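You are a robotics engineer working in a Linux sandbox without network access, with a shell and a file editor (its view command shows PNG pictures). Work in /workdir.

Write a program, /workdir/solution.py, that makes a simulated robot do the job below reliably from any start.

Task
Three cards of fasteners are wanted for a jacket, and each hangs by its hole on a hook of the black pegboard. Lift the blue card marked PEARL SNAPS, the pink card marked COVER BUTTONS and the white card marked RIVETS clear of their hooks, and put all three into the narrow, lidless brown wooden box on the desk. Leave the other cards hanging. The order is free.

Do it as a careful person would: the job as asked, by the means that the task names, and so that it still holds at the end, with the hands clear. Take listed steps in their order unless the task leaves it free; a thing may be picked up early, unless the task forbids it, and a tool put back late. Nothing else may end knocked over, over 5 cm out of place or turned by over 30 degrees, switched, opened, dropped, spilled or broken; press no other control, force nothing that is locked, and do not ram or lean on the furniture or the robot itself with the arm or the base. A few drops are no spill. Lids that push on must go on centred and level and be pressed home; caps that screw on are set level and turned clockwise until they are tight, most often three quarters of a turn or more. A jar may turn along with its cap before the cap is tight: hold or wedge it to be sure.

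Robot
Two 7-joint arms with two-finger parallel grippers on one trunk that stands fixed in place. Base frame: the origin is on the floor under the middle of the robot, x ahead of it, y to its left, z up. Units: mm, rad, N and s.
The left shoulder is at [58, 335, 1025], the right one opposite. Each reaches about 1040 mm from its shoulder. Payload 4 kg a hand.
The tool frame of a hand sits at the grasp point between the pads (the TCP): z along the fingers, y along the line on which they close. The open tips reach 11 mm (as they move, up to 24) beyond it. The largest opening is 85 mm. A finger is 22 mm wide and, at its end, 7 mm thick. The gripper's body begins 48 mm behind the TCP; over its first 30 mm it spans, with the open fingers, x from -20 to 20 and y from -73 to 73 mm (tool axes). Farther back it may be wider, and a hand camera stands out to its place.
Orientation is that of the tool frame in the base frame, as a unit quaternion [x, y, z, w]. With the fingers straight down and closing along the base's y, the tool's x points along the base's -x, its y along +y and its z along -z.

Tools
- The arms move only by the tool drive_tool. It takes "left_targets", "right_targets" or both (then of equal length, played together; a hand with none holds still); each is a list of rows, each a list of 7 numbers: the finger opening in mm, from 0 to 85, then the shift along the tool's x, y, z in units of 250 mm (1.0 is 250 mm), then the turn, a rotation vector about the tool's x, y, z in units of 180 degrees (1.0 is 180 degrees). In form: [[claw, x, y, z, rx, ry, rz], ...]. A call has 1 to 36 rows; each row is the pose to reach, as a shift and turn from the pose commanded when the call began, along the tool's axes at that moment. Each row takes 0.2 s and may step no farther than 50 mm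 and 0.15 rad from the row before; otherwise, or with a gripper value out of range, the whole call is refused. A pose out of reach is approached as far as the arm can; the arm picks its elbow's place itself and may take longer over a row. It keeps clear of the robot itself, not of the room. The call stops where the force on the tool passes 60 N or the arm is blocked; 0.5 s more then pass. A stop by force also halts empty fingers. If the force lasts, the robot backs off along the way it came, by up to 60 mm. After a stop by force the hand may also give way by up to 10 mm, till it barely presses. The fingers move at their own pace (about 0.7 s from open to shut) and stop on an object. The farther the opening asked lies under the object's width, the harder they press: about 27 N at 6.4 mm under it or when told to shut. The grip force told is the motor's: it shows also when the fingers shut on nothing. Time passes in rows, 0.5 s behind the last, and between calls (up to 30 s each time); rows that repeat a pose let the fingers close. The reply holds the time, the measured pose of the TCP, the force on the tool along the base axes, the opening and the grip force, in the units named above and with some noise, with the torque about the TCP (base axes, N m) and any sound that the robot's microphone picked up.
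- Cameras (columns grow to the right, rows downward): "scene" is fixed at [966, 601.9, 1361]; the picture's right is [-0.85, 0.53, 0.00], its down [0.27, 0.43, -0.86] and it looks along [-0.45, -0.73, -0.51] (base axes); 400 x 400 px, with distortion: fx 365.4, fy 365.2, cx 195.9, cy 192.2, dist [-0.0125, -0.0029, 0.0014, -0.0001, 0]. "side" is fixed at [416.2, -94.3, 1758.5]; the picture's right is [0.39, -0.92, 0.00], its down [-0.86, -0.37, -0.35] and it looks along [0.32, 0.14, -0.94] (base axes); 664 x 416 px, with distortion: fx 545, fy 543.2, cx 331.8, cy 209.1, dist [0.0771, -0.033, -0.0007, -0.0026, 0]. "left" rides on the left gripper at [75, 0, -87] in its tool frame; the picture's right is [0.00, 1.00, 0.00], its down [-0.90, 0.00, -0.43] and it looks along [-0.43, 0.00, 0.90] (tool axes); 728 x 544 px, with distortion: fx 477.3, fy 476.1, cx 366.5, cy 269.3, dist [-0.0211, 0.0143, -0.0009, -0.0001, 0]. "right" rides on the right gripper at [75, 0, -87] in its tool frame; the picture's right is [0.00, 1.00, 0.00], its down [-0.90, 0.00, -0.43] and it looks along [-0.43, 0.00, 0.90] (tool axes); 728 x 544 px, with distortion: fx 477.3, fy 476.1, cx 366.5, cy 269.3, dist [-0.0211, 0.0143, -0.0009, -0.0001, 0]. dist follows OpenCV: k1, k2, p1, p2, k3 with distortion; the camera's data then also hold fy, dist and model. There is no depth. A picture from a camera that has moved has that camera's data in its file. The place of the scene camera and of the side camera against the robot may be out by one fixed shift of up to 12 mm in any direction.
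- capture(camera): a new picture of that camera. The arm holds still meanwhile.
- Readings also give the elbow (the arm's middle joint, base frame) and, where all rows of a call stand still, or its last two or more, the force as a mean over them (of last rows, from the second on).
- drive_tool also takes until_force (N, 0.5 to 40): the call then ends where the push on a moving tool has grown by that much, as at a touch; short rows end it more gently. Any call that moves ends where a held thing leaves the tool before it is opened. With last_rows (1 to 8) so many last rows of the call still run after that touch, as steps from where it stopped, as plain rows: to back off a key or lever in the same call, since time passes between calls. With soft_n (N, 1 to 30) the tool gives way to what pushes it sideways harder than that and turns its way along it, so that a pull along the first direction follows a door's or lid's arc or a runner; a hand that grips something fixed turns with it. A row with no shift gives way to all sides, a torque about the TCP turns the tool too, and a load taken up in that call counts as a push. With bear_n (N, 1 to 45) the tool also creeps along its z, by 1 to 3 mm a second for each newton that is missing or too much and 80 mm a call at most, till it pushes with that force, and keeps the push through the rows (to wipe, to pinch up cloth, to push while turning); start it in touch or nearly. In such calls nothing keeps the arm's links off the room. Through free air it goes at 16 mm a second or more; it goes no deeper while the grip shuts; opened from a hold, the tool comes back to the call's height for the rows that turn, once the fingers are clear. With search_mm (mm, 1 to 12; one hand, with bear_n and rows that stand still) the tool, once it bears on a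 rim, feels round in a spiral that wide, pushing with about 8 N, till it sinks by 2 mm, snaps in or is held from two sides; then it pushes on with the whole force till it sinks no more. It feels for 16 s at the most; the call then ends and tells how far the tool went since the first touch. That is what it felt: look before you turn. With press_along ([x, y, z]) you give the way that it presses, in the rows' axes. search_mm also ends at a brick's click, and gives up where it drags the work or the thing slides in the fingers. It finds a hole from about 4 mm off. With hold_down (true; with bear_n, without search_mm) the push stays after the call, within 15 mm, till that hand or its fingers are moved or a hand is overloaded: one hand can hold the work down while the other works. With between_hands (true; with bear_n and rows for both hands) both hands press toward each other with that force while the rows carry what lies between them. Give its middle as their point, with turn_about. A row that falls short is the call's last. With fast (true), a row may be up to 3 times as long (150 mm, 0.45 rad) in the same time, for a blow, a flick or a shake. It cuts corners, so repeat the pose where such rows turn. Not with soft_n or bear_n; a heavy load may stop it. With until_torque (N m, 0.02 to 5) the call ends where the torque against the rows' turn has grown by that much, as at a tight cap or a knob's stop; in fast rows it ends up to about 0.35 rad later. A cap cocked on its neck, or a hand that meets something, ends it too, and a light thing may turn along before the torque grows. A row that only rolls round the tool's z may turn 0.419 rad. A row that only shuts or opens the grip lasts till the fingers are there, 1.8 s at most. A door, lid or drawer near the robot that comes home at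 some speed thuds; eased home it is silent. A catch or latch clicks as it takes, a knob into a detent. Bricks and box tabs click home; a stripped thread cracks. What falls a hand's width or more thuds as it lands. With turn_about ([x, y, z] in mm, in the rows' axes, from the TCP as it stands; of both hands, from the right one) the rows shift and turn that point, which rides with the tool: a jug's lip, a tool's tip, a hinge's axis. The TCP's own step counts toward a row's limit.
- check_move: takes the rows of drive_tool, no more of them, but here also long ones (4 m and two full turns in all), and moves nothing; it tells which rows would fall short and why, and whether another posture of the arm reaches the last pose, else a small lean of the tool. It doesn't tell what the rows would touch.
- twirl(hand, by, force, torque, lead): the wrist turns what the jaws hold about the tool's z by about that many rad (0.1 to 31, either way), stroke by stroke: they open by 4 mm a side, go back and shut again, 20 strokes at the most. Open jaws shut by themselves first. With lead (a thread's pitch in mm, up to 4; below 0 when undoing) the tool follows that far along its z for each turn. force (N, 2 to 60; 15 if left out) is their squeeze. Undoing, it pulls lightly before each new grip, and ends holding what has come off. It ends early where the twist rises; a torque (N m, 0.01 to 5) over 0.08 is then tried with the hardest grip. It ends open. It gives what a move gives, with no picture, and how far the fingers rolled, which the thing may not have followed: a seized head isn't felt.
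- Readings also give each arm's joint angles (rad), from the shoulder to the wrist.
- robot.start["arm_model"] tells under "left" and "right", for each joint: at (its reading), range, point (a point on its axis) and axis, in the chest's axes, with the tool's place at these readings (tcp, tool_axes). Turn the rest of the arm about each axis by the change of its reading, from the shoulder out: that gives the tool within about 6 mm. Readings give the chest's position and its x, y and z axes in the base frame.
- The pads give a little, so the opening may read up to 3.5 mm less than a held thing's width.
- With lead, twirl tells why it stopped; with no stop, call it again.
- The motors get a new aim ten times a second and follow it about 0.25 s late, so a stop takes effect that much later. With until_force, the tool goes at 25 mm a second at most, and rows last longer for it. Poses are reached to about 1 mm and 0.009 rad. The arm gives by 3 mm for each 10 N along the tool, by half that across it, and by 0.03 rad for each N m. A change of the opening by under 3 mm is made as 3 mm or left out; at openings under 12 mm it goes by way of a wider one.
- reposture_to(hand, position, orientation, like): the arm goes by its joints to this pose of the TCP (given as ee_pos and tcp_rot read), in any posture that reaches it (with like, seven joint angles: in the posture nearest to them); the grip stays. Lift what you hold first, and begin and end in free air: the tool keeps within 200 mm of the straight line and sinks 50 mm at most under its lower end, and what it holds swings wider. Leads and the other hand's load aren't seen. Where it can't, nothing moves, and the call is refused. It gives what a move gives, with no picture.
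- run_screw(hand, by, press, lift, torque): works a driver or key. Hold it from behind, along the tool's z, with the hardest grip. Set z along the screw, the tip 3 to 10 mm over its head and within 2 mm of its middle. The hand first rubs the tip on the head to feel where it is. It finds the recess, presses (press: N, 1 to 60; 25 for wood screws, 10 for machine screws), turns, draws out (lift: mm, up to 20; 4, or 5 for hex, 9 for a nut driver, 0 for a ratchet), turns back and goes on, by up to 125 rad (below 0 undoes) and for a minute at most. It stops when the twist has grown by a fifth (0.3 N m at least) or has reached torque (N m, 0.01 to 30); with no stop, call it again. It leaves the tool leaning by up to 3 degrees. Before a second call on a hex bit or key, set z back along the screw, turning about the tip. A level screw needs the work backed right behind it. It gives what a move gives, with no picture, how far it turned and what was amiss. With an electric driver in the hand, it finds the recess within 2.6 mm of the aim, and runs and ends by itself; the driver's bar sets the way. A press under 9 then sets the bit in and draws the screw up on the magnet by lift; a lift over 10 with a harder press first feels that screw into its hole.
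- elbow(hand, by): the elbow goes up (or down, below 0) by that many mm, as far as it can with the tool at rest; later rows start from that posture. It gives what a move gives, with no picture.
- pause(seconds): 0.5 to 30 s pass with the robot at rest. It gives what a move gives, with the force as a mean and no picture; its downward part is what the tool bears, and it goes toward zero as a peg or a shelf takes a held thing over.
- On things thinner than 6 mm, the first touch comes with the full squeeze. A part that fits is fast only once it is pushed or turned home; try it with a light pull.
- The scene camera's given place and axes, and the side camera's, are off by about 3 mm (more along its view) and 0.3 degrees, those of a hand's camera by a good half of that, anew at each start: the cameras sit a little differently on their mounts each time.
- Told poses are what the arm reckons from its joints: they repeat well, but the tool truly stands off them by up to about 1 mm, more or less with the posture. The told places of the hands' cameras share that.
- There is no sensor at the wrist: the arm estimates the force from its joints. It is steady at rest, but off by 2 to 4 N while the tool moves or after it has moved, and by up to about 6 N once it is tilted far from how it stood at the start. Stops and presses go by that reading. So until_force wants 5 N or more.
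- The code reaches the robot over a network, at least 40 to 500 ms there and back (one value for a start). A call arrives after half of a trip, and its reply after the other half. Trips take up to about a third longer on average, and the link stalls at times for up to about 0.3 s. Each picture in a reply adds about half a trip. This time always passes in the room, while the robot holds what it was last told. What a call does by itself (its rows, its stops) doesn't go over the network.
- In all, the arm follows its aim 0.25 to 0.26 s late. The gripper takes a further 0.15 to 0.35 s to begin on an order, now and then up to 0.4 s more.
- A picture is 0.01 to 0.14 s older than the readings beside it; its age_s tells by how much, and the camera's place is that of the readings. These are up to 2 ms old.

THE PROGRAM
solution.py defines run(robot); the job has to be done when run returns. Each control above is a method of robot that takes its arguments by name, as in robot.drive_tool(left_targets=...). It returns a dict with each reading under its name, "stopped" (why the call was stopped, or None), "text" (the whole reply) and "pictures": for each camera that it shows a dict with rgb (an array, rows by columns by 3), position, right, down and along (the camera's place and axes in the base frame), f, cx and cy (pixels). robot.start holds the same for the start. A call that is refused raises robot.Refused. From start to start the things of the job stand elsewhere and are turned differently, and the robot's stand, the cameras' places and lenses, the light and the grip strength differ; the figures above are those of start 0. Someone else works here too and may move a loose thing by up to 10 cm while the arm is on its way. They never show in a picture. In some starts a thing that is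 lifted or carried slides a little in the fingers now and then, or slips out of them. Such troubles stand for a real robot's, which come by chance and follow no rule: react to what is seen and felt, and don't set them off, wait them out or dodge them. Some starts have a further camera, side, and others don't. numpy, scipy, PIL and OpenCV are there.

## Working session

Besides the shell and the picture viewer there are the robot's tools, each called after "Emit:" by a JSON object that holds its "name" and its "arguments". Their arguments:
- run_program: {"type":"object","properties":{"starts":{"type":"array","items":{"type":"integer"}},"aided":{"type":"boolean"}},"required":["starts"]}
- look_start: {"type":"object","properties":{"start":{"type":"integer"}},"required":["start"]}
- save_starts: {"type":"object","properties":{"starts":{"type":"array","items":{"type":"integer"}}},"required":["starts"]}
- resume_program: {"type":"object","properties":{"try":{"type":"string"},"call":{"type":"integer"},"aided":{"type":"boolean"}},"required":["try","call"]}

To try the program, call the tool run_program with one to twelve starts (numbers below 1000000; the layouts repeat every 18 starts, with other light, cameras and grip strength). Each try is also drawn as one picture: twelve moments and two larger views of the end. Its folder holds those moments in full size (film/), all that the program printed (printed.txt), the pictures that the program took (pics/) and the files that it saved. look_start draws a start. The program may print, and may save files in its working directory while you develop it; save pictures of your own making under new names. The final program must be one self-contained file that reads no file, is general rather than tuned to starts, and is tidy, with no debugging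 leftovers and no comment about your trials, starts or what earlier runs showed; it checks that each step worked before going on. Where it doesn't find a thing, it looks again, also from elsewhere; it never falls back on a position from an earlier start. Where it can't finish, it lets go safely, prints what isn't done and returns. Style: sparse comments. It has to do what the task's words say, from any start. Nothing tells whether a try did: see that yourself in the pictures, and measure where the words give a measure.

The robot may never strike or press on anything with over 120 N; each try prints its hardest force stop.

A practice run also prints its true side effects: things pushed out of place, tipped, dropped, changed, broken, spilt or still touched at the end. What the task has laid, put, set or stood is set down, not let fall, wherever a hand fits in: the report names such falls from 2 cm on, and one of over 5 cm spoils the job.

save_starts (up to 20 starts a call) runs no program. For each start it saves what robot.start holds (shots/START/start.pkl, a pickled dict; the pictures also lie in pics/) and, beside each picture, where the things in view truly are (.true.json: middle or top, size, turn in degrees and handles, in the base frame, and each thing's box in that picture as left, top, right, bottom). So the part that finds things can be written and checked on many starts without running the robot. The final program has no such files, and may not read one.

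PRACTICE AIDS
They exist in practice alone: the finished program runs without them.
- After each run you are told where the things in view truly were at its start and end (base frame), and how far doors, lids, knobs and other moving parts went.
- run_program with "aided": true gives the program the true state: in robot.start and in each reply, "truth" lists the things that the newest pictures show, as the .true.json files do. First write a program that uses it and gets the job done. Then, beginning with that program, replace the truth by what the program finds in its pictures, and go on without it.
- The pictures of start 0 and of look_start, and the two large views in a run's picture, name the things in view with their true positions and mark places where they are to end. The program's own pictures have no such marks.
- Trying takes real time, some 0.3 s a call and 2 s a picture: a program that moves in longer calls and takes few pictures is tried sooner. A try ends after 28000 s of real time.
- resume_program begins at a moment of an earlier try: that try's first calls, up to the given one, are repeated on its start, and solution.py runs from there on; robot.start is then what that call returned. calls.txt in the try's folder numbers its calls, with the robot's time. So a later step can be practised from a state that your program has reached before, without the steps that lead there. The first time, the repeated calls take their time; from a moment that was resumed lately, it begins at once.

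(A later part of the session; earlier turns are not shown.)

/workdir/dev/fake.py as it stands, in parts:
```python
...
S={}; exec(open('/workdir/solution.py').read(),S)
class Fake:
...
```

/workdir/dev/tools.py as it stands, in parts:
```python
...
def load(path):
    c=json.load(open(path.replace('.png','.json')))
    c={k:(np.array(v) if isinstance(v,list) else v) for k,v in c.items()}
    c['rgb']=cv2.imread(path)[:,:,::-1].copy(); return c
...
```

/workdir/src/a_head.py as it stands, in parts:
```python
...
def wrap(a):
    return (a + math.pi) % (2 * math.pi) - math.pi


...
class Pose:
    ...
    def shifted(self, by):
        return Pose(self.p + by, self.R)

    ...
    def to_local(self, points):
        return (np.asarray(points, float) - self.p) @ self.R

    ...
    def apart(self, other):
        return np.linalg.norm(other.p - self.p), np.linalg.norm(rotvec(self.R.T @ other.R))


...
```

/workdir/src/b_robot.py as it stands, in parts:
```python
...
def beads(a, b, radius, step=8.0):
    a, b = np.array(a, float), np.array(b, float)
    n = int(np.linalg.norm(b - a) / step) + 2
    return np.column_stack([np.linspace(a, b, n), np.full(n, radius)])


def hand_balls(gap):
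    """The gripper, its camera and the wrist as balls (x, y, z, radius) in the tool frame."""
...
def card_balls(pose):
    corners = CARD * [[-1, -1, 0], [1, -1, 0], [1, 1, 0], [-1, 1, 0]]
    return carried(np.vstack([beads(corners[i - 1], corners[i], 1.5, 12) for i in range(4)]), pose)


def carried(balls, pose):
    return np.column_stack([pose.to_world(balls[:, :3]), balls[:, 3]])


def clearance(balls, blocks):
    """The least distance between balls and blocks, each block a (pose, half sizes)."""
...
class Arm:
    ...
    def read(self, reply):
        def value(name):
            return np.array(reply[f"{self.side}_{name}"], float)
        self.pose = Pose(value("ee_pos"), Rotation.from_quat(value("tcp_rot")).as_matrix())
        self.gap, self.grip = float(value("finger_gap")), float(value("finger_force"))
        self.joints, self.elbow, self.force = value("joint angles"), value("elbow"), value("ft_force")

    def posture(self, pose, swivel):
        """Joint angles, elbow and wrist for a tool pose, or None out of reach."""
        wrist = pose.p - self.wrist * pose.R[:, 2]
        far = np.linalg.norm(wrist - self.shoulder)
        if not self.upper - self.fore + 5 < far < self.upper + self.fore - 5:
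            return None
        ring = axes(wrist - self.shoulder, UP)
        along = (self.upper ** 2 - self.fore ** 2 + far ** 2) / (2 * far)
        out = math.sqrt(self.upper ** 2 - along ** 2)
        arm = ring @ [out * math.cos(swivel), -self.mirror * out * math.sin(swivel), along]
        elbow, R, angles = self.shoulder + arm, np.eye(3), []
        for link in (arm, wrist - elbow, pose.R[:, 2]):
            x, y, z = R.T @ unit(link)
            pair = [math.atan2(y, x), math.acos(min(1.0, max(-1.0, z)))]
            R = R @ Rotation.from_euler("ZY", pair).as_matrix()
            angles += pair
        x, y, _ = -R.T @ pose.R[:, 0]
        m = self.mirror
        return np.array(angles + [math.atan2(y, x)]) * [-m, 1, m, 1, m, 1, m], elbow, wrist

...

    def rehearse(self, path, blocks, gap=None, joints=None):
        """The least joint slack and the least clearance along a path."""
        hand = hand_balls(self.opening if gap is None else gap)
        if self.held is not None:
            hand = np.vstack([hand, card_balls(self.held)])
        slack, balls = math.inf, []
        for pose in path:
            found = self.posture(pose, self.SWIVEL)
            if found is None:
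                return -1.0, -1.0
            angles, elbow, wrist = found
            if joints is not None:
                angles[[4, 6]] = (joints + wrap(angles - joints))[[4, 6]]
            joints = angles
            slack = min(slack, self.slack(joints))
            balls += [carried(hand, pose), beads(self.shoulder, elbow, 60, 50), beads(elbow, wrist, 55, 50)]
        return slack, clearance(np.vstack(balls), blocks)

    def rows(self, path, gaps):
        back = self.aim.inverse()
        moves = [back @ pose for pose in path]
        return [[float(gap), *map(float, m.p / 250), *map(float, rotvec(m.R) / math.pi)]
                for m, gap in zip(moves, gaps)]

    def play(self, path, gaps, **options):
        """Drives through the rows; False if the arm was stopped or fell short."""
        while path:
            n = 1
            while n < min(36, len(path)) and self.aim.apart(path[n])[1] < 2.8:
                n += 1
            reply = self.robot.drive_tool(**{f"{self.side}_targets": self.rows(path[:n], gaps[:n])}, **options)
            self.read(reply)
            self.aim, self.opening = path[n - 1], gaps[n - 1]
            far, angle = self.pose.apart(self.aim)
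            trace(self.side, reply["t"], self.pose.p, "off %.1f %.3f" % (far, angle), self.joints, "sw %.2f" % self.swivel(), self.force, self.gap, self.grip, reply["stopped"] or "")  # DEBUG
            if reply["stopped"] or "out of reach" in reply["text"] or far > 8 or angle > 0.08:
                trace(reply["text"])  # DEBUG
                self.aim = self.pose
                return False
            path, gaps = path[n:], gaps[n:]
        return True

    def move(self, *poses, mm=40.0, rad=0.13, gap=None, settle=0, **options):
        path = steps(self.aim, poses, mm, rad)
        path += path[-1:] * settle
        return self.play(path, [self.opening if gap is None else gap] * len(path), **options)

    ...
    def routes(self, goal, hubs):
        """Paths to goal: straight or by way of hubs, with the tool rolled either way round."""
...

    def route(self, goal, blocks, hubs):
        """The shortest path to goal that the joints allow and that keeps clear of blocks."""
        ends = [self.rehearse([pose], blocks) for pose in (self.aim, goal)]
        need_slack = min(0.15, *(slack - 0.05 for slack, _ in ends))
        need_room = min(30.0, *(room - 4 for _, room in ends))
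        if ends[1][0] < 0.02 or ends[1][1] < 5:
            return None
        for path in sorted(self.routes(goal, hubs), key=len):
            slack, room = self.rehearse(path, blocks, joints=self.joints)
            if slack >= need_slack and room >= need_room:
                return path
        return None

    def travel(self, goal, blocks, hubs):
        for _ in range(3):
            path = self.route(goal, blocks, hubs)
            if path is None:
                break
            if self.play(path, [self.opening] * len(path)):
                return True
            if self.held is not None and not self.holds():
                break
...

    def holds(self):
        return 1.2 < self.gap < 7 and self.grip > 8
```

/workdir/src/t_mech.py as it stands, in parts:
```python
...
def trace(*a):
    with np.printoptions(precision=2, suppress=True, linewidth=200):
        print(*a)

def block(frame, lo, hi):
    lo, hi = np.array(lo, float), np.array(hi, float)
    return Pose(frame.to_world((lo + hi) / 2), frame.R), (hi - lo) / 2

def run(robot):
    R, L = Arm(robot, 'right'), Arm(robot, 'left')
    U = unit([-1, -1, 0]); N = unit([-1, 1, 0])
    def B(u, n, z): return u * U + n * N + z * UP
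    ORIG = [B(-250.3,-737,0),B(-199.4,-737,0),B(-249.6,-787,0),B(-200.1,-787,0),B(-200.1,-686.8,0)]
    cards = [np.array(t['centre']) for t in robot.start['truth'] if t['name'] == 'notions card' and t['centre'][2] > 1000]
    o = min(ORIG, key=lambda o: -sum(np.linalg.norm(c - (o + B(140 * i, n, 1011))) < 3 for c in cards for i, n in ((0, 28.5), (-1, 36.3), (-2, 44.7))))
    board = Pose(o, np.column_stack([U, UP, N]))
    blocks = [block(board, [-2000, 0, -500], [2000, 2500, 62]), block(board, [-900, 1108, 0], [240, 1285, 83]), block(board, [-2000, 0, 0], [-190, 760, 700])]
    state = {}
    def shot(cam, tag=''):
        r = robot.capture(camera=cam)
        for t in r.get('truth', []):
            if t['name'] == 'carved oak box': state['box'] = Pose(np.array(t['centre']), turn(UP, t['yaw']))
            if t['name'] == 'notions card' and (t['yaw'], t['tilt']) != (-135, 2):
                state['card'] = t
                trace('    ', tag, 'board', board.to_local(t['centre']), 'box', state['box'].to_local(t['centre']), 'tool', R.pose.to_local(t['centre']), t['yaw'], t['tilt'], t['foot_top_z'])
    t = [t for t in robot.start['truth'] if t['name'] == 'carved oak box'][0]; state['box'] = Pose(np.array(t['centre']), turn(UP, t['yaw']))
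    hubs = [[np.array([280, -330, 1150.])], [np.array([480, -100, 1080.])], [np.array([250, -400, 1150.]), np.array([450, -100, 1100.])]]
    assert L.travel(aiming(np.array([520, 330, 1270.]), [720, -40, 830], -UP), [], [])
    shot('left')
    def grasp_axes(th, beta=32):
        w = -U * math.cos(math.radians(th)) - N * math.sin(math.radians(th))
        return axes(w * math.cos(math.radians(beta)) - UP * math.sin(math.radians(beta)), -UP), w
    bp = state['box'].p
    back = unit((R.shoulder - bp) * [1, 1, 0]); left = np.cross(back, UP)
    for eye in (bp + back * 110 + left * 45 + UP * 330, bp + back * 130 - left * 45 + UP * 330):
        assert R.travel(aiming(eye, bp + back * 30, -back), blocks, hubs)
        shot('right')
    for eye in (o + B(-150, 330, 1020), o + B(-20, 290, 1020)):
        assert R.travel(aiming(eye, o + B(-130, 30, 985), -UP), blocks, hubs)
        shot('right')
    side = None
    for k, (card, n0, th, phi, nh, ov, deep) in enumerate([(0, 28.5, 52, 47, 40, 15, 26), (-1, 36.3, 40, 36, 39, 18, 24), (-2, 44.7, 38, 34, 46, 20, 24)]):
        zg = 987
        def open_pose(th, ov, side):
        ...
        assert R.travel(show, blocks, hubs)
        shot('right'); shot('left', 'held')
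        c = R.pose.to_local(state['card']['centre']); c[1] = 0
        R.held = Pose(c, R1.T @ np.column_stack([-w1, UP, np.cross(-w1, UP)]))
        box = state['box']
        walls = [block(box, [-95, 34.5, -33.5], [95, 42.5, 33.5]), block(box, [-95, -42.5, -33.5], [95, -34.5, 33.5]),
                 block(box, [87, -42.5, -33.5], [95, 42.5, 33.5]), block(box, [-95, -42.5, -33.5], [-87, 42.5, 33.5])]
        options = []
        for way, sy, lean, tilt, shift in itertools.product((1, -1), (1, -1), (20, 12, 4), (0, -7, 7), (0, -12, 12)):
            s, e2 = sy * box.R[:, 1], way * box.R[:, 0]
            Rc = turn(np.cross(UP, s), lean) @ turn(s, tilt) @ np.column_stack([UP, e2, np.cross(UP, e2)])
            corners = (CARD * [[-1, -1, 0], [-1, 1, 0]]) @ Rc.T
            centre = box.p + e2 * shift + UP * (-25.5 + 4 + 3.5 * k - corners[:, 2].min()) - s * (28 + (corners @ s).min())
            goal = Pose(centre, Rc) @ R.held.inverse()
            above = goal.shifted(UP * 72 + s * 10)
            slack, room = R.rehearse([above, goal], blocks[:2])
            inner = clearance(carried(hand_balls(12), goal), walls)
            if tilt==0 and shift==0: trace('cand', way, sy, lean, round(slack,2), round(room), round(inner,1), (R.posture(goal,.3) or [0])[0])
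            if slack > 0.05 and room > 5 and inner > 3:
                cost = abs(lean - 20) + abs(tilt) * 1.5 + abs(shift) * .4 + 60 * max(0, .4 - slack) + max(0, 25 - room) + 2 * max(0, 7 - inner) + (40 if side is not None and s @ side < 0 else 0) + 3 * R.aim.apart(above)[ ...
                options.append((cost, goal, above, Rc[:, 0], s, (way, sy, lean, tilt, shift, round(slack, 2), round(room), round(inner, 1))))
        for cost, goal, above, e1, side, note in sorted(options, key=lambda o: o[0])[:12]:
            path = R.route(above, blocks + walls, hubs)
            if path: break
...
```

```bash
cd /workdir && sed -i "s|(20, 12, 4), (0, -7, 7)|(20, 26, 32), (0, -7, 7)|" src/t_mech.py && cat src/a_head.py src/b_robot.py src/t_mech.py > solution.py; python3 dev/fake.py v 10 | grep -v " -1.0 " | grep -E "cand|option" | head -7;  python3 dev/fake.py v 7 | grep -v " -1.0 "| grep -E "cand|option" | head -5; python3 dev/fake.py q 7 10 17 1 2 4
```

```text
cand -1 1 20 0.24 -17 7.9 [ 0.08  0.95 -0.37  1.33  0.84  0.34 -0.04]
cand -1 1 26 0.25 -3 3.8 [ 0.12  0.94 -0.37  1.4   1.31  0.35 -0.48]
cand -1 1 32 0.33 0 -2.8 [ 0.17  0.95 -0.37  1.46  1.67  0.43 -0.82]
cand -1 -1 20 0.33 -122 7.9 [-0.05  1.17 -0.32  0.76 -0.36  1.03  0.8 ]
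cand -1 -1 26 0.12 -154 3.8 [-0.06  1.27 -0.31  0.59 -0.42  1.19  0.77]
10 FAIL UnboundLocalError("cannot access local variable 'cost' where it is not associated with a value") trace('option', round(cost), note, len(path), len(options)) 0
cand 1 1 32 0.21 18 -2.8 [ 0.64  1.32 -0.31  0.51  1.06  1.54 -2.76]
cand -1 1 20 0.33 -14 7.9 [ 0.07  0.95 -0.37  1.31 -0.29  0.43  1.58]
cand -1 1 26 0.13 11 3.8 [ 0.07  0.92 -0.38  1.44 -0.4   0.23  1.73]
cand -1 1 32 -0.03 18 -2.8 [ 0.08  0.91 -0.38  1.56 -1.28  0.07  2.66]
option 31 (-1, 1, 20, 7, -12, np.float64(0.4), 15, np.float64(11.6)) 15 13
7 ok 101 1.9 (31, (-1, 1, 20, 7, -12, (0.4), 15, (11.6)), 15, 13) (31, (-1, 1, 20, 7, -12, (0.41), 15, (13.0)), 15, 14) (31, (-1, 1, 20, 7, -12, (0.41), 15, (14.0)), 15, 19)
10 FAIL UnboundLocalError("cannot access local variable 'cost' where it is not associated with a value") trace('option', round(cost), note, len(path), len(options)) 38
17 ok 120 2.3 (11, (1, 1, 20, 0, 12, (0.55), 28, (7.9)), 32, 19) (11, (1, 1, 20, 0, 12, (0.55), 28, (8.8)), 32, 22) (11, (1, 1, 20, 0, 12, (0.54), 28, (10.5)), 32, 25)
1 ok 121 2.3 (6, (-1, -1, 20, 0, 0, (0.53), 33, (7.9)), 33, 23) (6, (-1, -1, 20, 0, 0, (0.53), 33, (8.8)), 33, 26) (6, (-1, -1, 20, 0, 0, (0.52), 33, (10.5)), 33, 29)
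2 ok 103 1.9 (11, (-1, 1, 20, 0, 0, (0.34), 40, (7.9)), 18, 21) (10, (-1, 1, 20, 0, 0, (0.35), 40, (8.8)), 18, 24) (10, (-1, 1, 20, 0, 0, (0.35), 40, (10.5)), 18, 27)
4 ok 121 2.2 (11, (1, 1, 20, 0, 0, (0.31), 53, (7.9)), 32, 24) (12, (1, 1, 20, 0, 0, (0.31), 53, (8.8)), 32, 27) (12, (1, 1, 26, 0, 0, (0.56), 53, (10.8)), 33, 30)
```

```bash
cd /workdir && python3 - <<'E'
s=open('src/t_mech.py').read()
s=s.replace("blocks = [block(board, [-2000, 0, -500], [2000, 2500, 62]), block(board, [-900, 1108, 0], [240, 1285, 83]),","blocks = [block(board, [-2000, 0, -500], [2000, 2500, 47]), block(board, [-900, 1108, 0], [240, 1285, 83]), block(board, [-900, 1057, 0], [700, 1068, 61]), block(board, [-900, 897, 0], [700, 908, 61]),")
s=s.replace("blocks[:2]","blocks[:4]")
open('src/t_mech.py','w').write(s)
E
cat src/a_head.py src/b_robot.py src/t_mech.py > solution.py; python3 dev/fake.py q 7 10 17 1 2 4
```

```text
7 ok 124 2.2 (29, (1, 1, 26, -7, 0, (0.28), 36, (11.4)), 36, 13) (29, (1, 1, 26, -7, 0, (0.27), 36, (14.9)), 36, 14) (30, (1, 1, 26, -7, 0, (0.27), 36, (17.0)), 36, 19)
10 ok 103 1.7 (44, (-1, 1, 32, 7, 0, (0.48), 15, (4.5)), 17, 3) (39, (-1, 1, 32, 7, 0, (0.48), 15, (7.7)), 17, 9) (39, (-1, 1, 32, 7, 0, (0.48), 15, (9.5)), 17, 12)
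17 ok 120 2.1 (6, (1, 1, 20, 0, 0, (0.57), 29, (7.9)), 32, 21) (6, (1, 1, 20, 0, 0, (0.57), 29, (8.8)), 32, 24) (6, (1, 1, 20, 0, 0, (0.57), 28, (10.5)), 32, 27)
1 ok 121 2.1 (6, (-1, -1, 20, 0, 0, (0.53), 48, (7.9)), 33, 23) (6, (-1, -1, 20, 0, 0, (0.53), 47, (8.8)), 33, 26) (6, (-1, -1, 20, 0, 0, (0.52), 46, (10.5)), 33, 29)
2 ok 103 1.7 (11, (-1, 1, 20, 0, 0, (0.34), 41, (7.9)), 18, 21) (10, (-1, 1, 20, 0, 0, (0.35), 41, (8.8)), 18, 24) (10, (-1, 1, 20, 0, 0, (0.35), 41, (10.5)), 18, 27)
4 ok 121 2.4 (11, (1, 1, 20, 0, 0, (0.31), 65, (7.9)), 32, 24) (12, (1, 1, 20, 0, 0, (0.31), 65, (8.8)), 32, 27) (12, (1, 1, 26, 0, 0, (0.56), 66, (10.8)), 33, 30)
```

```bash
cd /workdir && sed -i "/trace('cand'/d" src/t_mech.py && cat src/a_head.py src/b_robot.py src/t_mech.py > solution.py
```

```text
(no output)
```

Emit:
{"name": "run_program", "arguments": {"starts": [5], "aided": true}}

```text
start 5: the program crashed; ended at 17 s after 6 calls; force stops 1, the hardest at 67 N; side effects: none; picture: runs/007_start5/film.png
truly, at the start (base frame, mm): notions card middle [607.0, -324.0, 1011.0], turned -135.0 degrees; carved oak box middle [660.0, -4.0, 793.0], turned 157.0 degrees; notions card middle [700.0, -220.0, 1011.0], turned -135.0 degrees; notions card middle [794.0, -115.0, 1012.0], turned -135.0 degrees; notions card middle [310.0, -621.0, 1011.0], turned -135.0 degrees; sewing machine handwheel middle [558.0, 318.0, 950.0], turned to 0.0 degrees (shut 0.0, open 360.0); notions card middle [403.0, -517.0, 1011.0], turned -135.0 degrees; sewing box lid middle [445.0, 290.0, 872.0], turned to -0.0 degrees (shut 0.0, open 100.0); paint bottle middle [482.0, -432.0, 1189.0], turned -124.0 degrees; sunflower sewing box middle [445.0, 290.0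, 810.0], turned 135.0 degrees; notions card middle [497.0, -412.0, 1012.0], turned -135.0 degrees; paint bottle middle [513.0, -400.0, 1195.0], turned -131.0 degrees; notions card middle [304.0, -616.0, 851.0], turned -135.0 degrees; sewing machine stitch dial middle [550.0, 433.0, 860.0], turned to 0.0 degrees (shut 0.0, open 120.0); notions card middle [398.0, -511.0, 852.0], turned -135.0 degrees; paint bottle middle [545.0, -368.0, 1187.0], turned -125.0 degrees
truly, at the end (base frame, mm): notions card middle [607.0, -324.0, 1011.0], turned -135.0 degrees; carved oak box middle [660.0, -4.0, 793.0], turned 157.0 degrees; notions card middle [700.0, -220.0, 1011.0], turned -135.0 degrees; notions card middle [794.0, -115.0, 1012.0], turned -135.0 degrees; notions card middle [403.0, -517.0, 1011.0], turned -135.0 degrees; notions card middle [497.0, -412.0, 1012.0], turned -135.0 degrees; paint bottle middle [482.0, -432.0, 1189.0], turned -124.0 degrees; paint bottle middle [513.0, -400.0, 1195.0], turned -131.0 degrees; notions card middle [310.0, -621.0, 1011.0], turned -135.0 degrees; paint bottle middle [545.0, -368.0, 1187.0], turned -125.0 degrees; notions card middle [398.0, -511.0, 852.0], turned -135.0 degrees; notions card middle [508.0, -423.0, 851.0], turned -135.0 degrees; sewing machine handwheel middle [558.0, 318.0, 950.0], turned to 0.0 degrees (shut 0.0, open 360.0); paint bottle middle [605.0, -308.0, 1179.0], turned -118.0 degrees; notions card middle [304.0, -616.0, 851.0], turned -135.0 degrees; paint bottle middle [637.0, -276.0, 1186.0], turned -131.0 degrees
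truly, parts that move: sewing machine handwheel turns from 0 (shut) to 360 (open) degrees: 0 at the start, 0 to 0 on the way, 0 at the end; sewing box lid turns from 0 (shut) to 100 (open) degrees: -0 at the start, -0 to -0 on the way, -0 at the end; sewing machine stitch dial turns from 0 (shut) to 120 (open) degrees: 0 at the start, 0 to 0 on the way, 0 at the end
85.0
left_finger_force: 0.1
left_joint angles: [0.276, 0.405, 0.534, 0.901, -0.522, 1.766, -1.988]
left_elbow: [224.0, 289.9, 1410.1]
right_ee_pos: [379.5, -462.3, 1086.7]
right_tcp_rot: [0.751, -0.633, 0.188, -0.027]
right_ft_force: [-1.7, 0.9, -0.7]
right_ft_torque: [-0.16, -0.1, 0.14]
right_finger_gap: 85.0
right_finger_force: 0.1
right_joint angles: [-0.487, -0.178, -0.136, 1.953, 0.063, 0.991, -1.077]
right_elbow: [-9.0, -299.9, 1438.9]
right joints allow a turn about the tool's z of: [2.094, -4.363]
chest position: [0.1, 0.0, 1024.9]
chest axes: [[1.0, 0.0001, 0.0], [-0.0001, 1.0, 0.0001], [0.0, -0.0001, 1.0]]
stops so far: 2
stopped in row 4 (right hand): the arm was blocked (hand on something outside); the commanded pose is now the measured one
right 16.4 [ 384.  -453.2 1084.9] off 457.4 1.597 [-0.43 -0.22 -0.14  2.02  0.12  0.89 -0.88] sw -0.04 [-2.4  1.2  1. ] 85.0 0.1 stopped in row 4 (right hand): the force on the tool passed its limit at 67 N (the readings are from after the stop); the commanded pose is now the measured one
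t: 16.4
left_ee_pos: [567.0, 246.1, 1209.3]
left_tcp_rot: [0.504, 0.849, -0.084, 0.134]
left_ft_force: [-1.0, 0.8, 0.3]
left_ft_torque: [-0.06, -0.21, 0.06]
left_finger_gap: 85.0
left_finger_force: 0.2
left_joint angles: [0.274, 0.407, 0.536, 0.902, -0.52, 1.765, -1.988]
left_elbow: [225.1, 290.1, 1409.9]
right_ee_pos: [384.0, -453.2, 1084.9]
right_tcp_rot: [0.828, -0.512, 0.229, 0.002]
right_ft_force: [-2.4, 1.2, 1.0]
right_ft_torque: [-0.02, -0.13, 0.13]
right_finger_gap: 85.0
right_finger_force: 0.1
right_joint angles: [-0.428, -0.222, -0.14, 2.025, 0.119, 0.894, -0.878]
right_elbow: [-26.9, -296.0, 1435.1]
right joints allow a turn about the tool's z of: [3.665, -5.236]
chest position: [0.1, 0.3, 1024.9]
chest axes: [[1.0, 0.0001, -0.0001], [-0.0001, 1.0, -0.0001], [0.0001, 0.0001, 1.0]]
stops so far: 3, the hardest at 67 N
stopped in row 4 (right hand): the force on the tool passed its limit at 67 N (the readings are from after the stop); the commanded pose is now the measured one
Traceback (most recent call last):
  File "solution.py", line 342, in run
    assert R.travel(aiming(eye, bp + back * 30, -back), blocks, hubs)
           ~~~~~~~~^^^^^^^^^^^^^^^^^^^^^^^^^^^^^^^^^^^^^^^^^^^^^^^^^^
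AssertionError
```

```bash
cd /workdir && grep -E "^(right|left) [0-9]" runs/007_start5/printed.txt | cut -c1-260; head -c 1500 runs/007_start5/calls.txt; python3 -c "
import pickle,numpy as np;s=pickle.load(open('shots/5/start.pkl','rb'));print(s['right_ee_pos'],s['right_tcp_rot'],s['right_joint angles'],s['right_elbow'])"
```

```text
left 4.7 [ 533.5  229.8 1128. ] off 0.5 0.006 [ 0.18  0.34  0.09  1.2  -0.16  1.52  0.37] sw -0.01 [ 0.1  0.8 -0.5] 85.0 0.1 
left 9.3 [ 567.1  243.2 1210.5] off 0.5 0.008 [ 0.28  0.41  0.54  0.9  -0.52  1.77 -1.99] sw -0.27 [-0.3  0.1  0.1] 85.0 0.0 
right 13.1 [ 379.1 -434.7 1087.2] off 292.5 1.379 [-0.53 -0.13 -0.14  1.89 -0.08  1.12 -1.35] sw -0.02 [-1.2 -0.2 -1.7] 85.0 0.0 stopped in row 13 (right hand): the arm was blocked (hand on something outside); the commanded pose is now the measured one
right 14.8 [ 379.5 -462.3 1086.7] off 467.7 1.895 [-0.49 -0.18 -0.14  1.95  0.06  0.99 -1.08] sw -0.03 [-1.7  0.9 -0.7] 85.0 0.1 stopped in row 4 (right hand): the arm was blocked (hand on something outside); the commanded pose is now the measured one
right 16.4 [ 384.  -453.2 1084.9] off 457.4 1.597 [-0.43 -0.22 -0.14  2.02  0.12  0.89 -0.88] sw -0.04 [-2.4  1.2  1. ] 85.0 0.1 stopped in row 4 (right hand): the force on the tool passed its limit at 67 N (the readings are from after the stop); the commanded
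1 4.7 s drive_tool
2 9.3 s drive_tool
3 9.6 s capture
4 13.1 s drive_tool
5 14.8 s drive_tool
6 16.4 s drive_tool
[308.9, -571.4, 1128.7] [0.0, 1.0, 0.0, 0.0] [-0.763, 0.079, 0.012, 1.511, -0.002, 1.552, -2.367] [80.2, -357.1, 1444.0]
```

View /workdir/runs/007_start5/film.png

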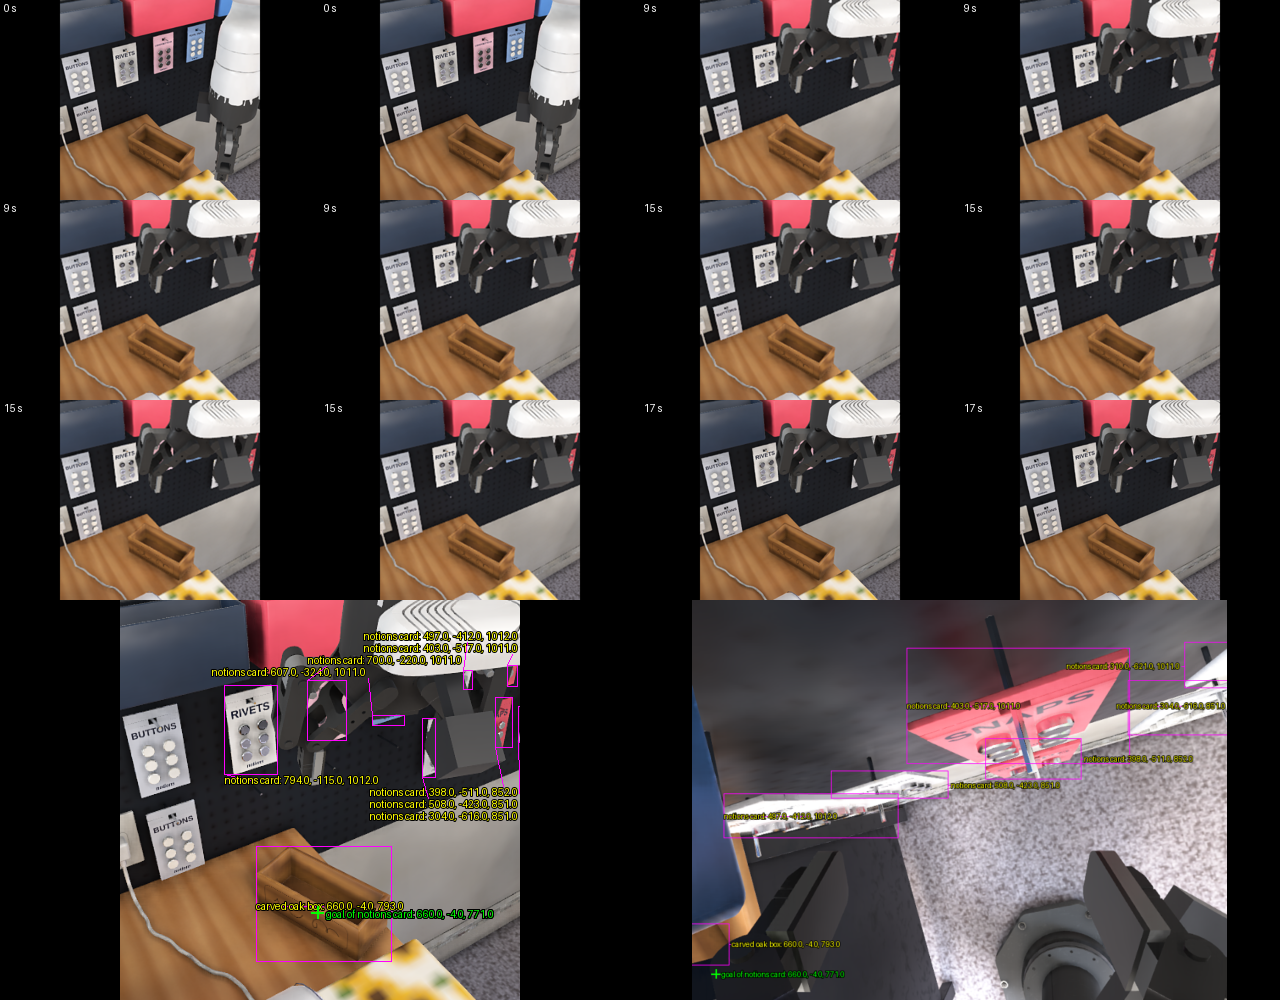

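```bash
cd /workdir && python3 - <<'E'
s=open('src/b_robot.py').read()
a=s.index("    def rehearse(self"); b=s.index("    def rows(self")
s=s[:a]+'''    def rehearse(self, path, blocks, joints=None):
        """The joint slack and the clearance at each pose of a path."""
        hand = hand_balls(self.opening)
        if self.held is not None:
            hand = np.vstack([hand, card_balls(self.held)])
        for pose in path:
            found = self.posture(pose, self.SWIVEL)
            if found is None:
                yield -1.0, -100.0
                continue
            angles, elbow, wrist = found
            if joints is not None:
                angles[[4, 6]] = (joints + wrap(angles - joints))[[4, 6]]
            joints = angles
            balls = [carried(hand, pose), beads(self.shoulder, elbow, 60, 50), beads(elbow, wrist, 55, 50)]
            yield self.slack(joints), clearance(np.vstack(balls), blocks)

'''+s[b:]
a=s.index("    def route(self"); b=s.index("    def holds(self")
s=s[:a]+'''    def route(self, goal, blocks, hubs):
        """The shortest path to goal that the joints allow and that keeps clear of blocks."""
        (slack0, room0), = self.rehearse([self.aim], blocks)
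        (slack1, room1), = self.rehearse([goal], blocks)
        if slack1 < 0.02 or room1 < 4:
            return None
        need_slack = min(0.15, slack0 - 0.05, slack1 - 0.05)
        for path in sorted(self.routes(goal, hubs), key=len):
            for pose, (slack, room) in zip(path, self.rehearse(path, blocks, self.joints)):
                need_room = min(30, room0 - 3 + 0.1 * pose.apart(self.aim)[0], room1 - 3 + 0.1 * pose.apart(goal)[0])
                if slack < need_slack or room < need_room:
                    break
            else:
                return path
        return None

    def travel(self, goal, blocks, hubs):
        path = self.route(goal, blocks, hubs)
        return path is not None and self.play(path, [self.opening] * len(path))

'''+s[b:]
s=s.replace('trace(reply["text"])  # DEBUG','trace(reply["text"].splitlines()[-1])  # DEBUG')
open('src/b_robot.py','w').write(s)
s=open('src/t_mech.py').read()
s=s.replace("slack, room = R.rehearse([above, goal], blocks[:4])","slack, room = np.min(list(R.rehearse([above, goal], blocks[:4])), axis=0)")
s=s.replace("    bp = state['box'].p\n","    bp = state['box'].p\n    d = 220 - board.to_local(R.pose.p)[2]\n    if d > 0: assert R.move(R.pose.shifted(N * d))\n")
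open('src/t_mech.py','w').write(s)
E
cat src/a_head.py src/b_robot.py src/t_mech.py > solution.py; python3 dev/fake.py q $(seq 0 17) | cut -c1-110
```

```text
0 ok 116 2.3 (7, (-1, -1, 20, 0, 0, (0.52), 143, (7.9)), 29, 23) (7, (-1, -1, 20, 0, 0, (0.52), 143, (8.8)), 2
1 ok 122 2.3 (6, (-1, -1, 20, 0, 0, (0.53), 48, (7.9)), 33, 23) (6, (-1, -1, 20, 0, 0, (0.53), 47, (8.8)), 33,
2 ok 104 2.0 (11, (-1, 1, 20, 0, 0, (0.34), 41, (7.9)), 18, 21) (10, (-1, 1, 20, 0, 0, (0.35), 41, (8.8)), 18,
3 ok 116 2.3 (7, (-1, -1, 20, 0, 0, (0.71), 115, (7.9)), 30, 21) (7, (-1, -1, 20, 0, 0, (0.71), 115, (8.8)), 3
4 ok 122 2.3 (11, (1, 1, 20, 0, 0, (0.31), 65, (7.9)), 32, 24) (12, (1, 1, 20, 0, 0, (0.31), 65, (8.8)), 32, 2
5 FAIL AssertionError() assert R.travel(aiming(eye, bp + back * 30, -back), blocks, hubs) 4
6 ok 119 2.2 (7, (1, 1, 20, 0, 0, (0.8), 65, (7.9)), 30, 21) (7, (1, 1, 20, 0, 0, (0.79), 65, (8.8)), 30, 24) 
7 FAIL AssertionError() assert R.travel(aiming(eye, bp + back * 30, -back), blocks, hubs) 4
8 ok 118 2.2 (7, (1, 1, 20, 0, 0, (0.55), 150, (7.9)), 31, 35) (7, (1, 1, 20, 0, 0, (0.56), 150, (8.8)), 31, 3
9 ok 117 2.1 (9, (1, 1, 20, 0, 0, (0.38), 153, (7.9)), 27, 34) (9, (1, 1, 20, 0, 0, (0.38), 151, (8.8)), 27, 3
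10 ok 104 1.9 (44, (-1, 1, 32, 7, 0, (0.48), 15, (4.5)), 17, 3) (39, (-1, 1, 32, 7, 0, (0.48), 15, (7.7)), 17,
11 ok 118 2.2 (7, (-1, -1, 20, 0, 0, (0.67), 76, (7.9)), 29, 21) (7, (-1, -1, 20, 0, 0, (0.67), 76, (8.8)), 29
12 ok 107 1.8 (8, (1, -1, 20, 0, 0, (0.63), 90, (7.9)), 20, 30) (8, (1, -1, 20, 0, 0, (0.63), 90, (8.8)), 20, 
13 ok 102 1.9 (5, (-1, 1, 20, 0, 0, (0.52), 63, (7.9)), 14, 27) (5, (-1, 1, 20, 0, 0, (0.51), 63, (8.8)), 14, 
14 ok 122 2.2 (6, (-1, -1, 20, 0, 0, (0.59), 116, (7.9)), 33, 35) (6, (-1, -1, 20, 0, 0, (0.59), 115, (8.8)), 
15 ok 112 1.9 (9, (1, -1, 20, 0, 0, (0.64), 68, (7.9)), 22, 33) (9, (1, -1, 20, 0, 0, (0.63), 68, (8.8)), 22, 
16 ok 117 2.0 (8, (-1, -1, 20, 0, 0, (0.43), 66, (7.9)), 28, 21) (8, (-1, -1, 20, 0, 0, (0.44), 66, (8.8)), 28
17 FAIL AssertionError() assert R.travel(aiming(eye, bp + back * 30, -back), blocks, hubs) 4
```

```bash
cd /workdir && cat > dev/dbg.py <<'E'
import sys; sys.argv=['x','q']; exec(open('/workdir/dev/fake.py').read().split("if __name__")[0])
import traceback
f=Fake(5); S['trace']=lambda *a:None
try: S['run'](f)
except Exception as e:
    L=e.__traceback__.tb_next.tb_frame.f_locals
    R=L['R']; goal=S['aiming'](L['eye'], L['bp'] + L['back'] * 30, -L['back'])
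    print(R.aim.p,R.joints,list(R.rehearse([R.aim,goal],L['blocks'])))
    for path in sorted(R.routes(goal,L['hubs']),key=len):
        a=np.array(list(R.rehearse(path,L['blocks'],R.joints))); print(len(path),a.min(0).round(2),a.argmin(0))
E
python3 dev/dbg.py
```

```text
[ 198.82744546 -461.32744546 1128.7       ] [ 3.02239391  0.33682312 -2.75677409  1.83279329  0.12454916  1.62223026
 -2.65084321] [(np.float64(0.03193609036201028), np.float64(112.9669914110089)), (np.float64(0.4708508071686558), np.float64(143.8566786282047))]
20 [ -4.26 102.2 ] [19  4]
20 [ -4.26 117.04] [19  3]
20 [ -4.26 104.56] [19  4]
20 [ -4.26 104.54] [19  3]
28 [-8.000e-02  8.066e+01] [1 6]
28 [-7.000e-02  9.623e+01] [1 5]
28 [-0.09 82.98] [1 5]
28 [-0.09 83.42] [1 5]
29 [ -4.26 111.66] [28  4]
29 [ -4.26 118.94] [28 15]
29 [ -4.26 101.  ] [28  4]
29 [ -4.26 107.74] [28  5]
29 [-4.26 99.7 ] [28  4]
29 [ -4.26 107.81] [28  5]
40 [ -0.4  103.37] [11 27]
40 [-8.000e-02  9.422e+01] [ 4 15]
40 [-0.37 92.71] [11 14]
40 [-8.000e-02  8.325e+01] [ 3 15]
40 [-0.38 99.73] [11  6]
40 [-8.00e-02  8.51e+01] [3 7]
```

```bash
cd /workdir && python3 - <<'E'
s=open('src/b_robot.py').read()
s=s.replace("""            R = R @ Rotation.from_euler("ZY", pair).as_matrix()
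""","""            if not angles and x < 0:
                pair = [wrap(pair[0] + math.pi), -pair[1]]
            R = R @ Rotation.from_euler("ZY", pair).as_matrix()
""")
open('src/b_robot.py','w').write(s)
E
cat src/a_head.py src/b_robot.py src/t_mech.py > solution.py; python3 dev/fake.py q 5 7 17 0| cut -c1-110
```

```text
5 ok 118 2.0 (8, (1, 1, 20, 0, 0, (0.48), 92, (7.9)), 28, 32) (8, (1, 1, 20, 0, 0, (0.48), 92, (8.8)), 28, 32)
7 ok 125 2.1 (29, (1, 1, 26, -7, 0, (0.28), 36, (11.4)), 36, 13) (29, (1, 1, 26, -7, 0, (0.27), 36, (14.9)), 3
17 ok 122 2.1 (6, (1, 1, 20, 0, 0, (0.57), 29, (7.9)), 32, 21) (6, (1, 1, 20, 0, 0, (0.57), 29, (8.8)), 32, 24
0 ok 116 2.0 (7, (-1, -1, 20, 0, 0, (0.52), 143, (7.9)), 29, 23) (7, (-1, -1, 20, 0, 0, (0.52), 143, (8.8)), 2
```

Emit:
{"name": "run_program", "arguments": {"starts": [5], "aided": true}}

```text
start 5: the program ran to its end; ended at 157 s after 93 calls; force stops 0; side effects: none; picture: runs/008_start5/film.png
truly, at the start (base frame, mm): notions card middle [607.0, -324.0, 1011.0], turned -135.0 degrees; carved oak box middle [660.0, -4.0, 793.0], turned 157.0 degrees; notions card middle [700.0, -220.0, 1011.0], turned -135.0 degrees; notions card middle [794.0, -115.0, 1012.0], turned -135.0 degrees; notions card middle [310.0, -621.0, 1011.0], turned -135.0 degrees; sewing machine handwheel middle [558.0, 318.0, 950.0], turned to 0.0 degrees (shut 0.0, open 360.0); notions card middle [403.0, -517.0, 1011.0], turned -135.0 degrees; sewing box lid middle [445.0, 290.0, 872.0], turned to -0.0 degrees (shut 0.0, open 100.0); paint bottle middle [482.0, -432.0, 1189.0], turned -124.0 degrees; sunflower sewing box middle [445.0, 290.0, 810.0], turned 135.0 degrees; notions card middle [497.0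, -412.0, 1012.0], turned -135.0 degrees; paint bottle middle [513.0, -400.0, 1195.0], turned -131.0 degrees; notions card middle [304.0, -616.0, 851.0], turned -135.0 degrees; sewing machine stitch dial middle [550.0, 433.0, 860.0], turned to 0.0 degrees (shut 0.0, open 120.0); notions card middle [398.0, -511.0, 852.0], turned -135.0 degrees; paint bottle middle [545.0, -368.0, 1187.0], turned -125.0 degrees
truly, at the end (base frame, mm): notions card middle [665.0, -6.0, 785.0], turned -113.0 degrees; carved oak box middle [660.0, -4.0, 793.0], turned 157.0 degrees; notions card middle [662.0, -5.0, 789.0], turned -113.0 degrees; notions card middle [669.0, -8.0, 792.0], turned -113.0 degrees; notions card middle [904.0, -27.0, 1011.0], turned -135.0 degrees; notions card middle [898.0, -22.0, 851.0], turned -135.0 degrees; sewing machine handwheel middle [558.0, 318.0, 950.0], turned to 0.0 degrees (shut 0.0, open 360.0); sewing machine cord middle [788.0, 138.0, 769.0]; paint bottle middle [764.0, -149.0, 1183.0], turned -154.0 degrees; paint bottle middle [733.0, -181.0, 1183.0], turned -122.0 degrees; paint bottle middle [701.0, -213.0, 1183.0], turned -139.0 degrees; paint bottle middle [669.0, -245.0, 1186.0], turned -143.0 degrees; sewing machine plug middle [970.0, 27.0, 853.0], turned -135.0 degrees; paint bottle middle [637.0, -276.0, 1186.0], turned -131.0 degrees; sewing box lid middle [445.0, 290.0, 872.0], turned to -0.0 degrees (shut 0.0, open 100.0); paint bottle middle [605.0, -308.0, 1179.0], turned -118.0 degrees
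truly, parts that move: sewing machine handwheel turns from 0 (shut) to 360 (open) degrees: 0 at the start, 0 to 0 on the way, 0 at the end; sewing box lid turns from 0 (shut) to 100 (open) degrees: -0 at the start, -0 to -0 on the way, -0 at the end; sewing machine stitch dial turns from 0 (shut) to 120 (open) degrees: 0 at the start, 0 to 0 on the way, 0 at the end
 918.4] off 1.1 0.003 [ 0.5   0.69 -0.2   1.53  0.95  0.54 -1.86] sw 0.15 [ 0.2 -1.2  1.4] 2.7 23.8 
      board [-265.88  785.    212.33] box [-5.38 -0.11 -8.  ] tool [-68.4   39.22 107.8 ] -113.0 90 [768.0, 803.0]
      board [-264.47  789.    215.16] box [-2.23  0.14 -4.  ] tool [-69.03  38.11 102.87] -113.0 90 [771.0, 806.0]
      board [-270.83  884.    217.28] box [-2.65 -6.56 91.  ] tool [-22.56  -0.45  29.22] -142.0 100 [838.0, 930.0]
right 147.7 [666.4  -5.4 857. ] off 0.7 0.001 [ 0.57  0.79 -0.09  1.56  1.07  0.42 -2.04] sw 0.09 [1.4 0.2 1. ] 2.7 23.2 
right 149.2 [670.4  -4.3 852.6] off 6.2 0.007 [ 0.57  0.8  -0.08  1.55  1.08  0.41 -2.06] sw 0.08 [ 1.1 -2.1  7.2] 3.1 24.5 
     down board [-265.88  785.    212.33] box [-5.38 -0.11 -8.  ] tool [-36.33  26.94  50.56] -113.0 90 [768.0, 803.0]
     down board [-264.47  789.    215.16] box [-2.23  0.14 -4.  ] tool [-36.99  25.79  45.63] -113.0 90 [771.0, 806.0]
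     down board [-281.44  819.    219.4 ] box [ -4.66 -17.19  26.  ] tool [-23.35  -0.88  28.07] -136.0 98 [775.0, 863.0]
right 151.8 [670.5  -4.1 852.4] off 6.1 0.009 [ 0.58  0.8  -0.08  1.55  1.08  0.4  -2.06] sw 0.08 [-0.1 -0.6  1.2] 12.1 0.1 
     open board [-265.88  785.    212.33] box [-5.38 -0.11 -8.  ] tool [-36.18  27.22  50.27] -113.0 90 [768.0, 803.0]
     open board [-264.47  789.    215.16] box [-2.23  0.14 -4.  ] tool [-36.84  26.07  45.34] -113.0 90 [771.0, 806.0]
     open board [-283.56  810.    214.45] box [-10.04 -17.3   17.  ] tool [-23.11   2.36  37.88] -113.0 90 [775.0, 845.0]
right 154.8 [662.9 -15.  879.5] off 0.4 0.005 [ 0.55  0.73 -0.11  1.58  1.04  0.44 -2.  ] sw 0.10 [0.4 0.2 0.9] 12.1 0.0 
right 156.2 [659.4 -22.6 953.3] off 0.3 0.004 [ 0.46  0.62 -0.24  1.53  0.89  0.59 -1.78] sw 0.17 [ 0.6 -0.9  0.4] 12.1 0.1 
     away board [-265.88  785.    212.33] box [-5.38 -0.11 -8.  ] tool [-88.59  41.12 138.18] -113.0 90 [768.0, 803.0]
     away board [-264.47  789.    215.16] box [-2.23  0.14 -4.  ] tool [-89.2   39.99 133.24] -113.0 90 [771.0, 806.0]
     away board [-267.3   792.    208.09] box [-9.85  0.17 -1.  ] tool [-81.25  38.99 134.91] -113.0 90 [775.0, 810.0]
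     away board [-265.88  785.    212.33] box [-5.38 -0.11 -8.  ] tool [-88.59  41.12 138.18] -113.0 90 [768.0, 803.0]
     away board [-264.47  789.    215.16] box [-2.23  0.14 -4.  ] tool [-89.2   39.99 133.24] -113.0 90 [771.0, 806.0]
     away board [-267.3   792.    208.09] box [-9.85  0.17 -1.  ] tool [-81.25  38.99 134.91] -113.0 90 [775.0, 810.0]
```

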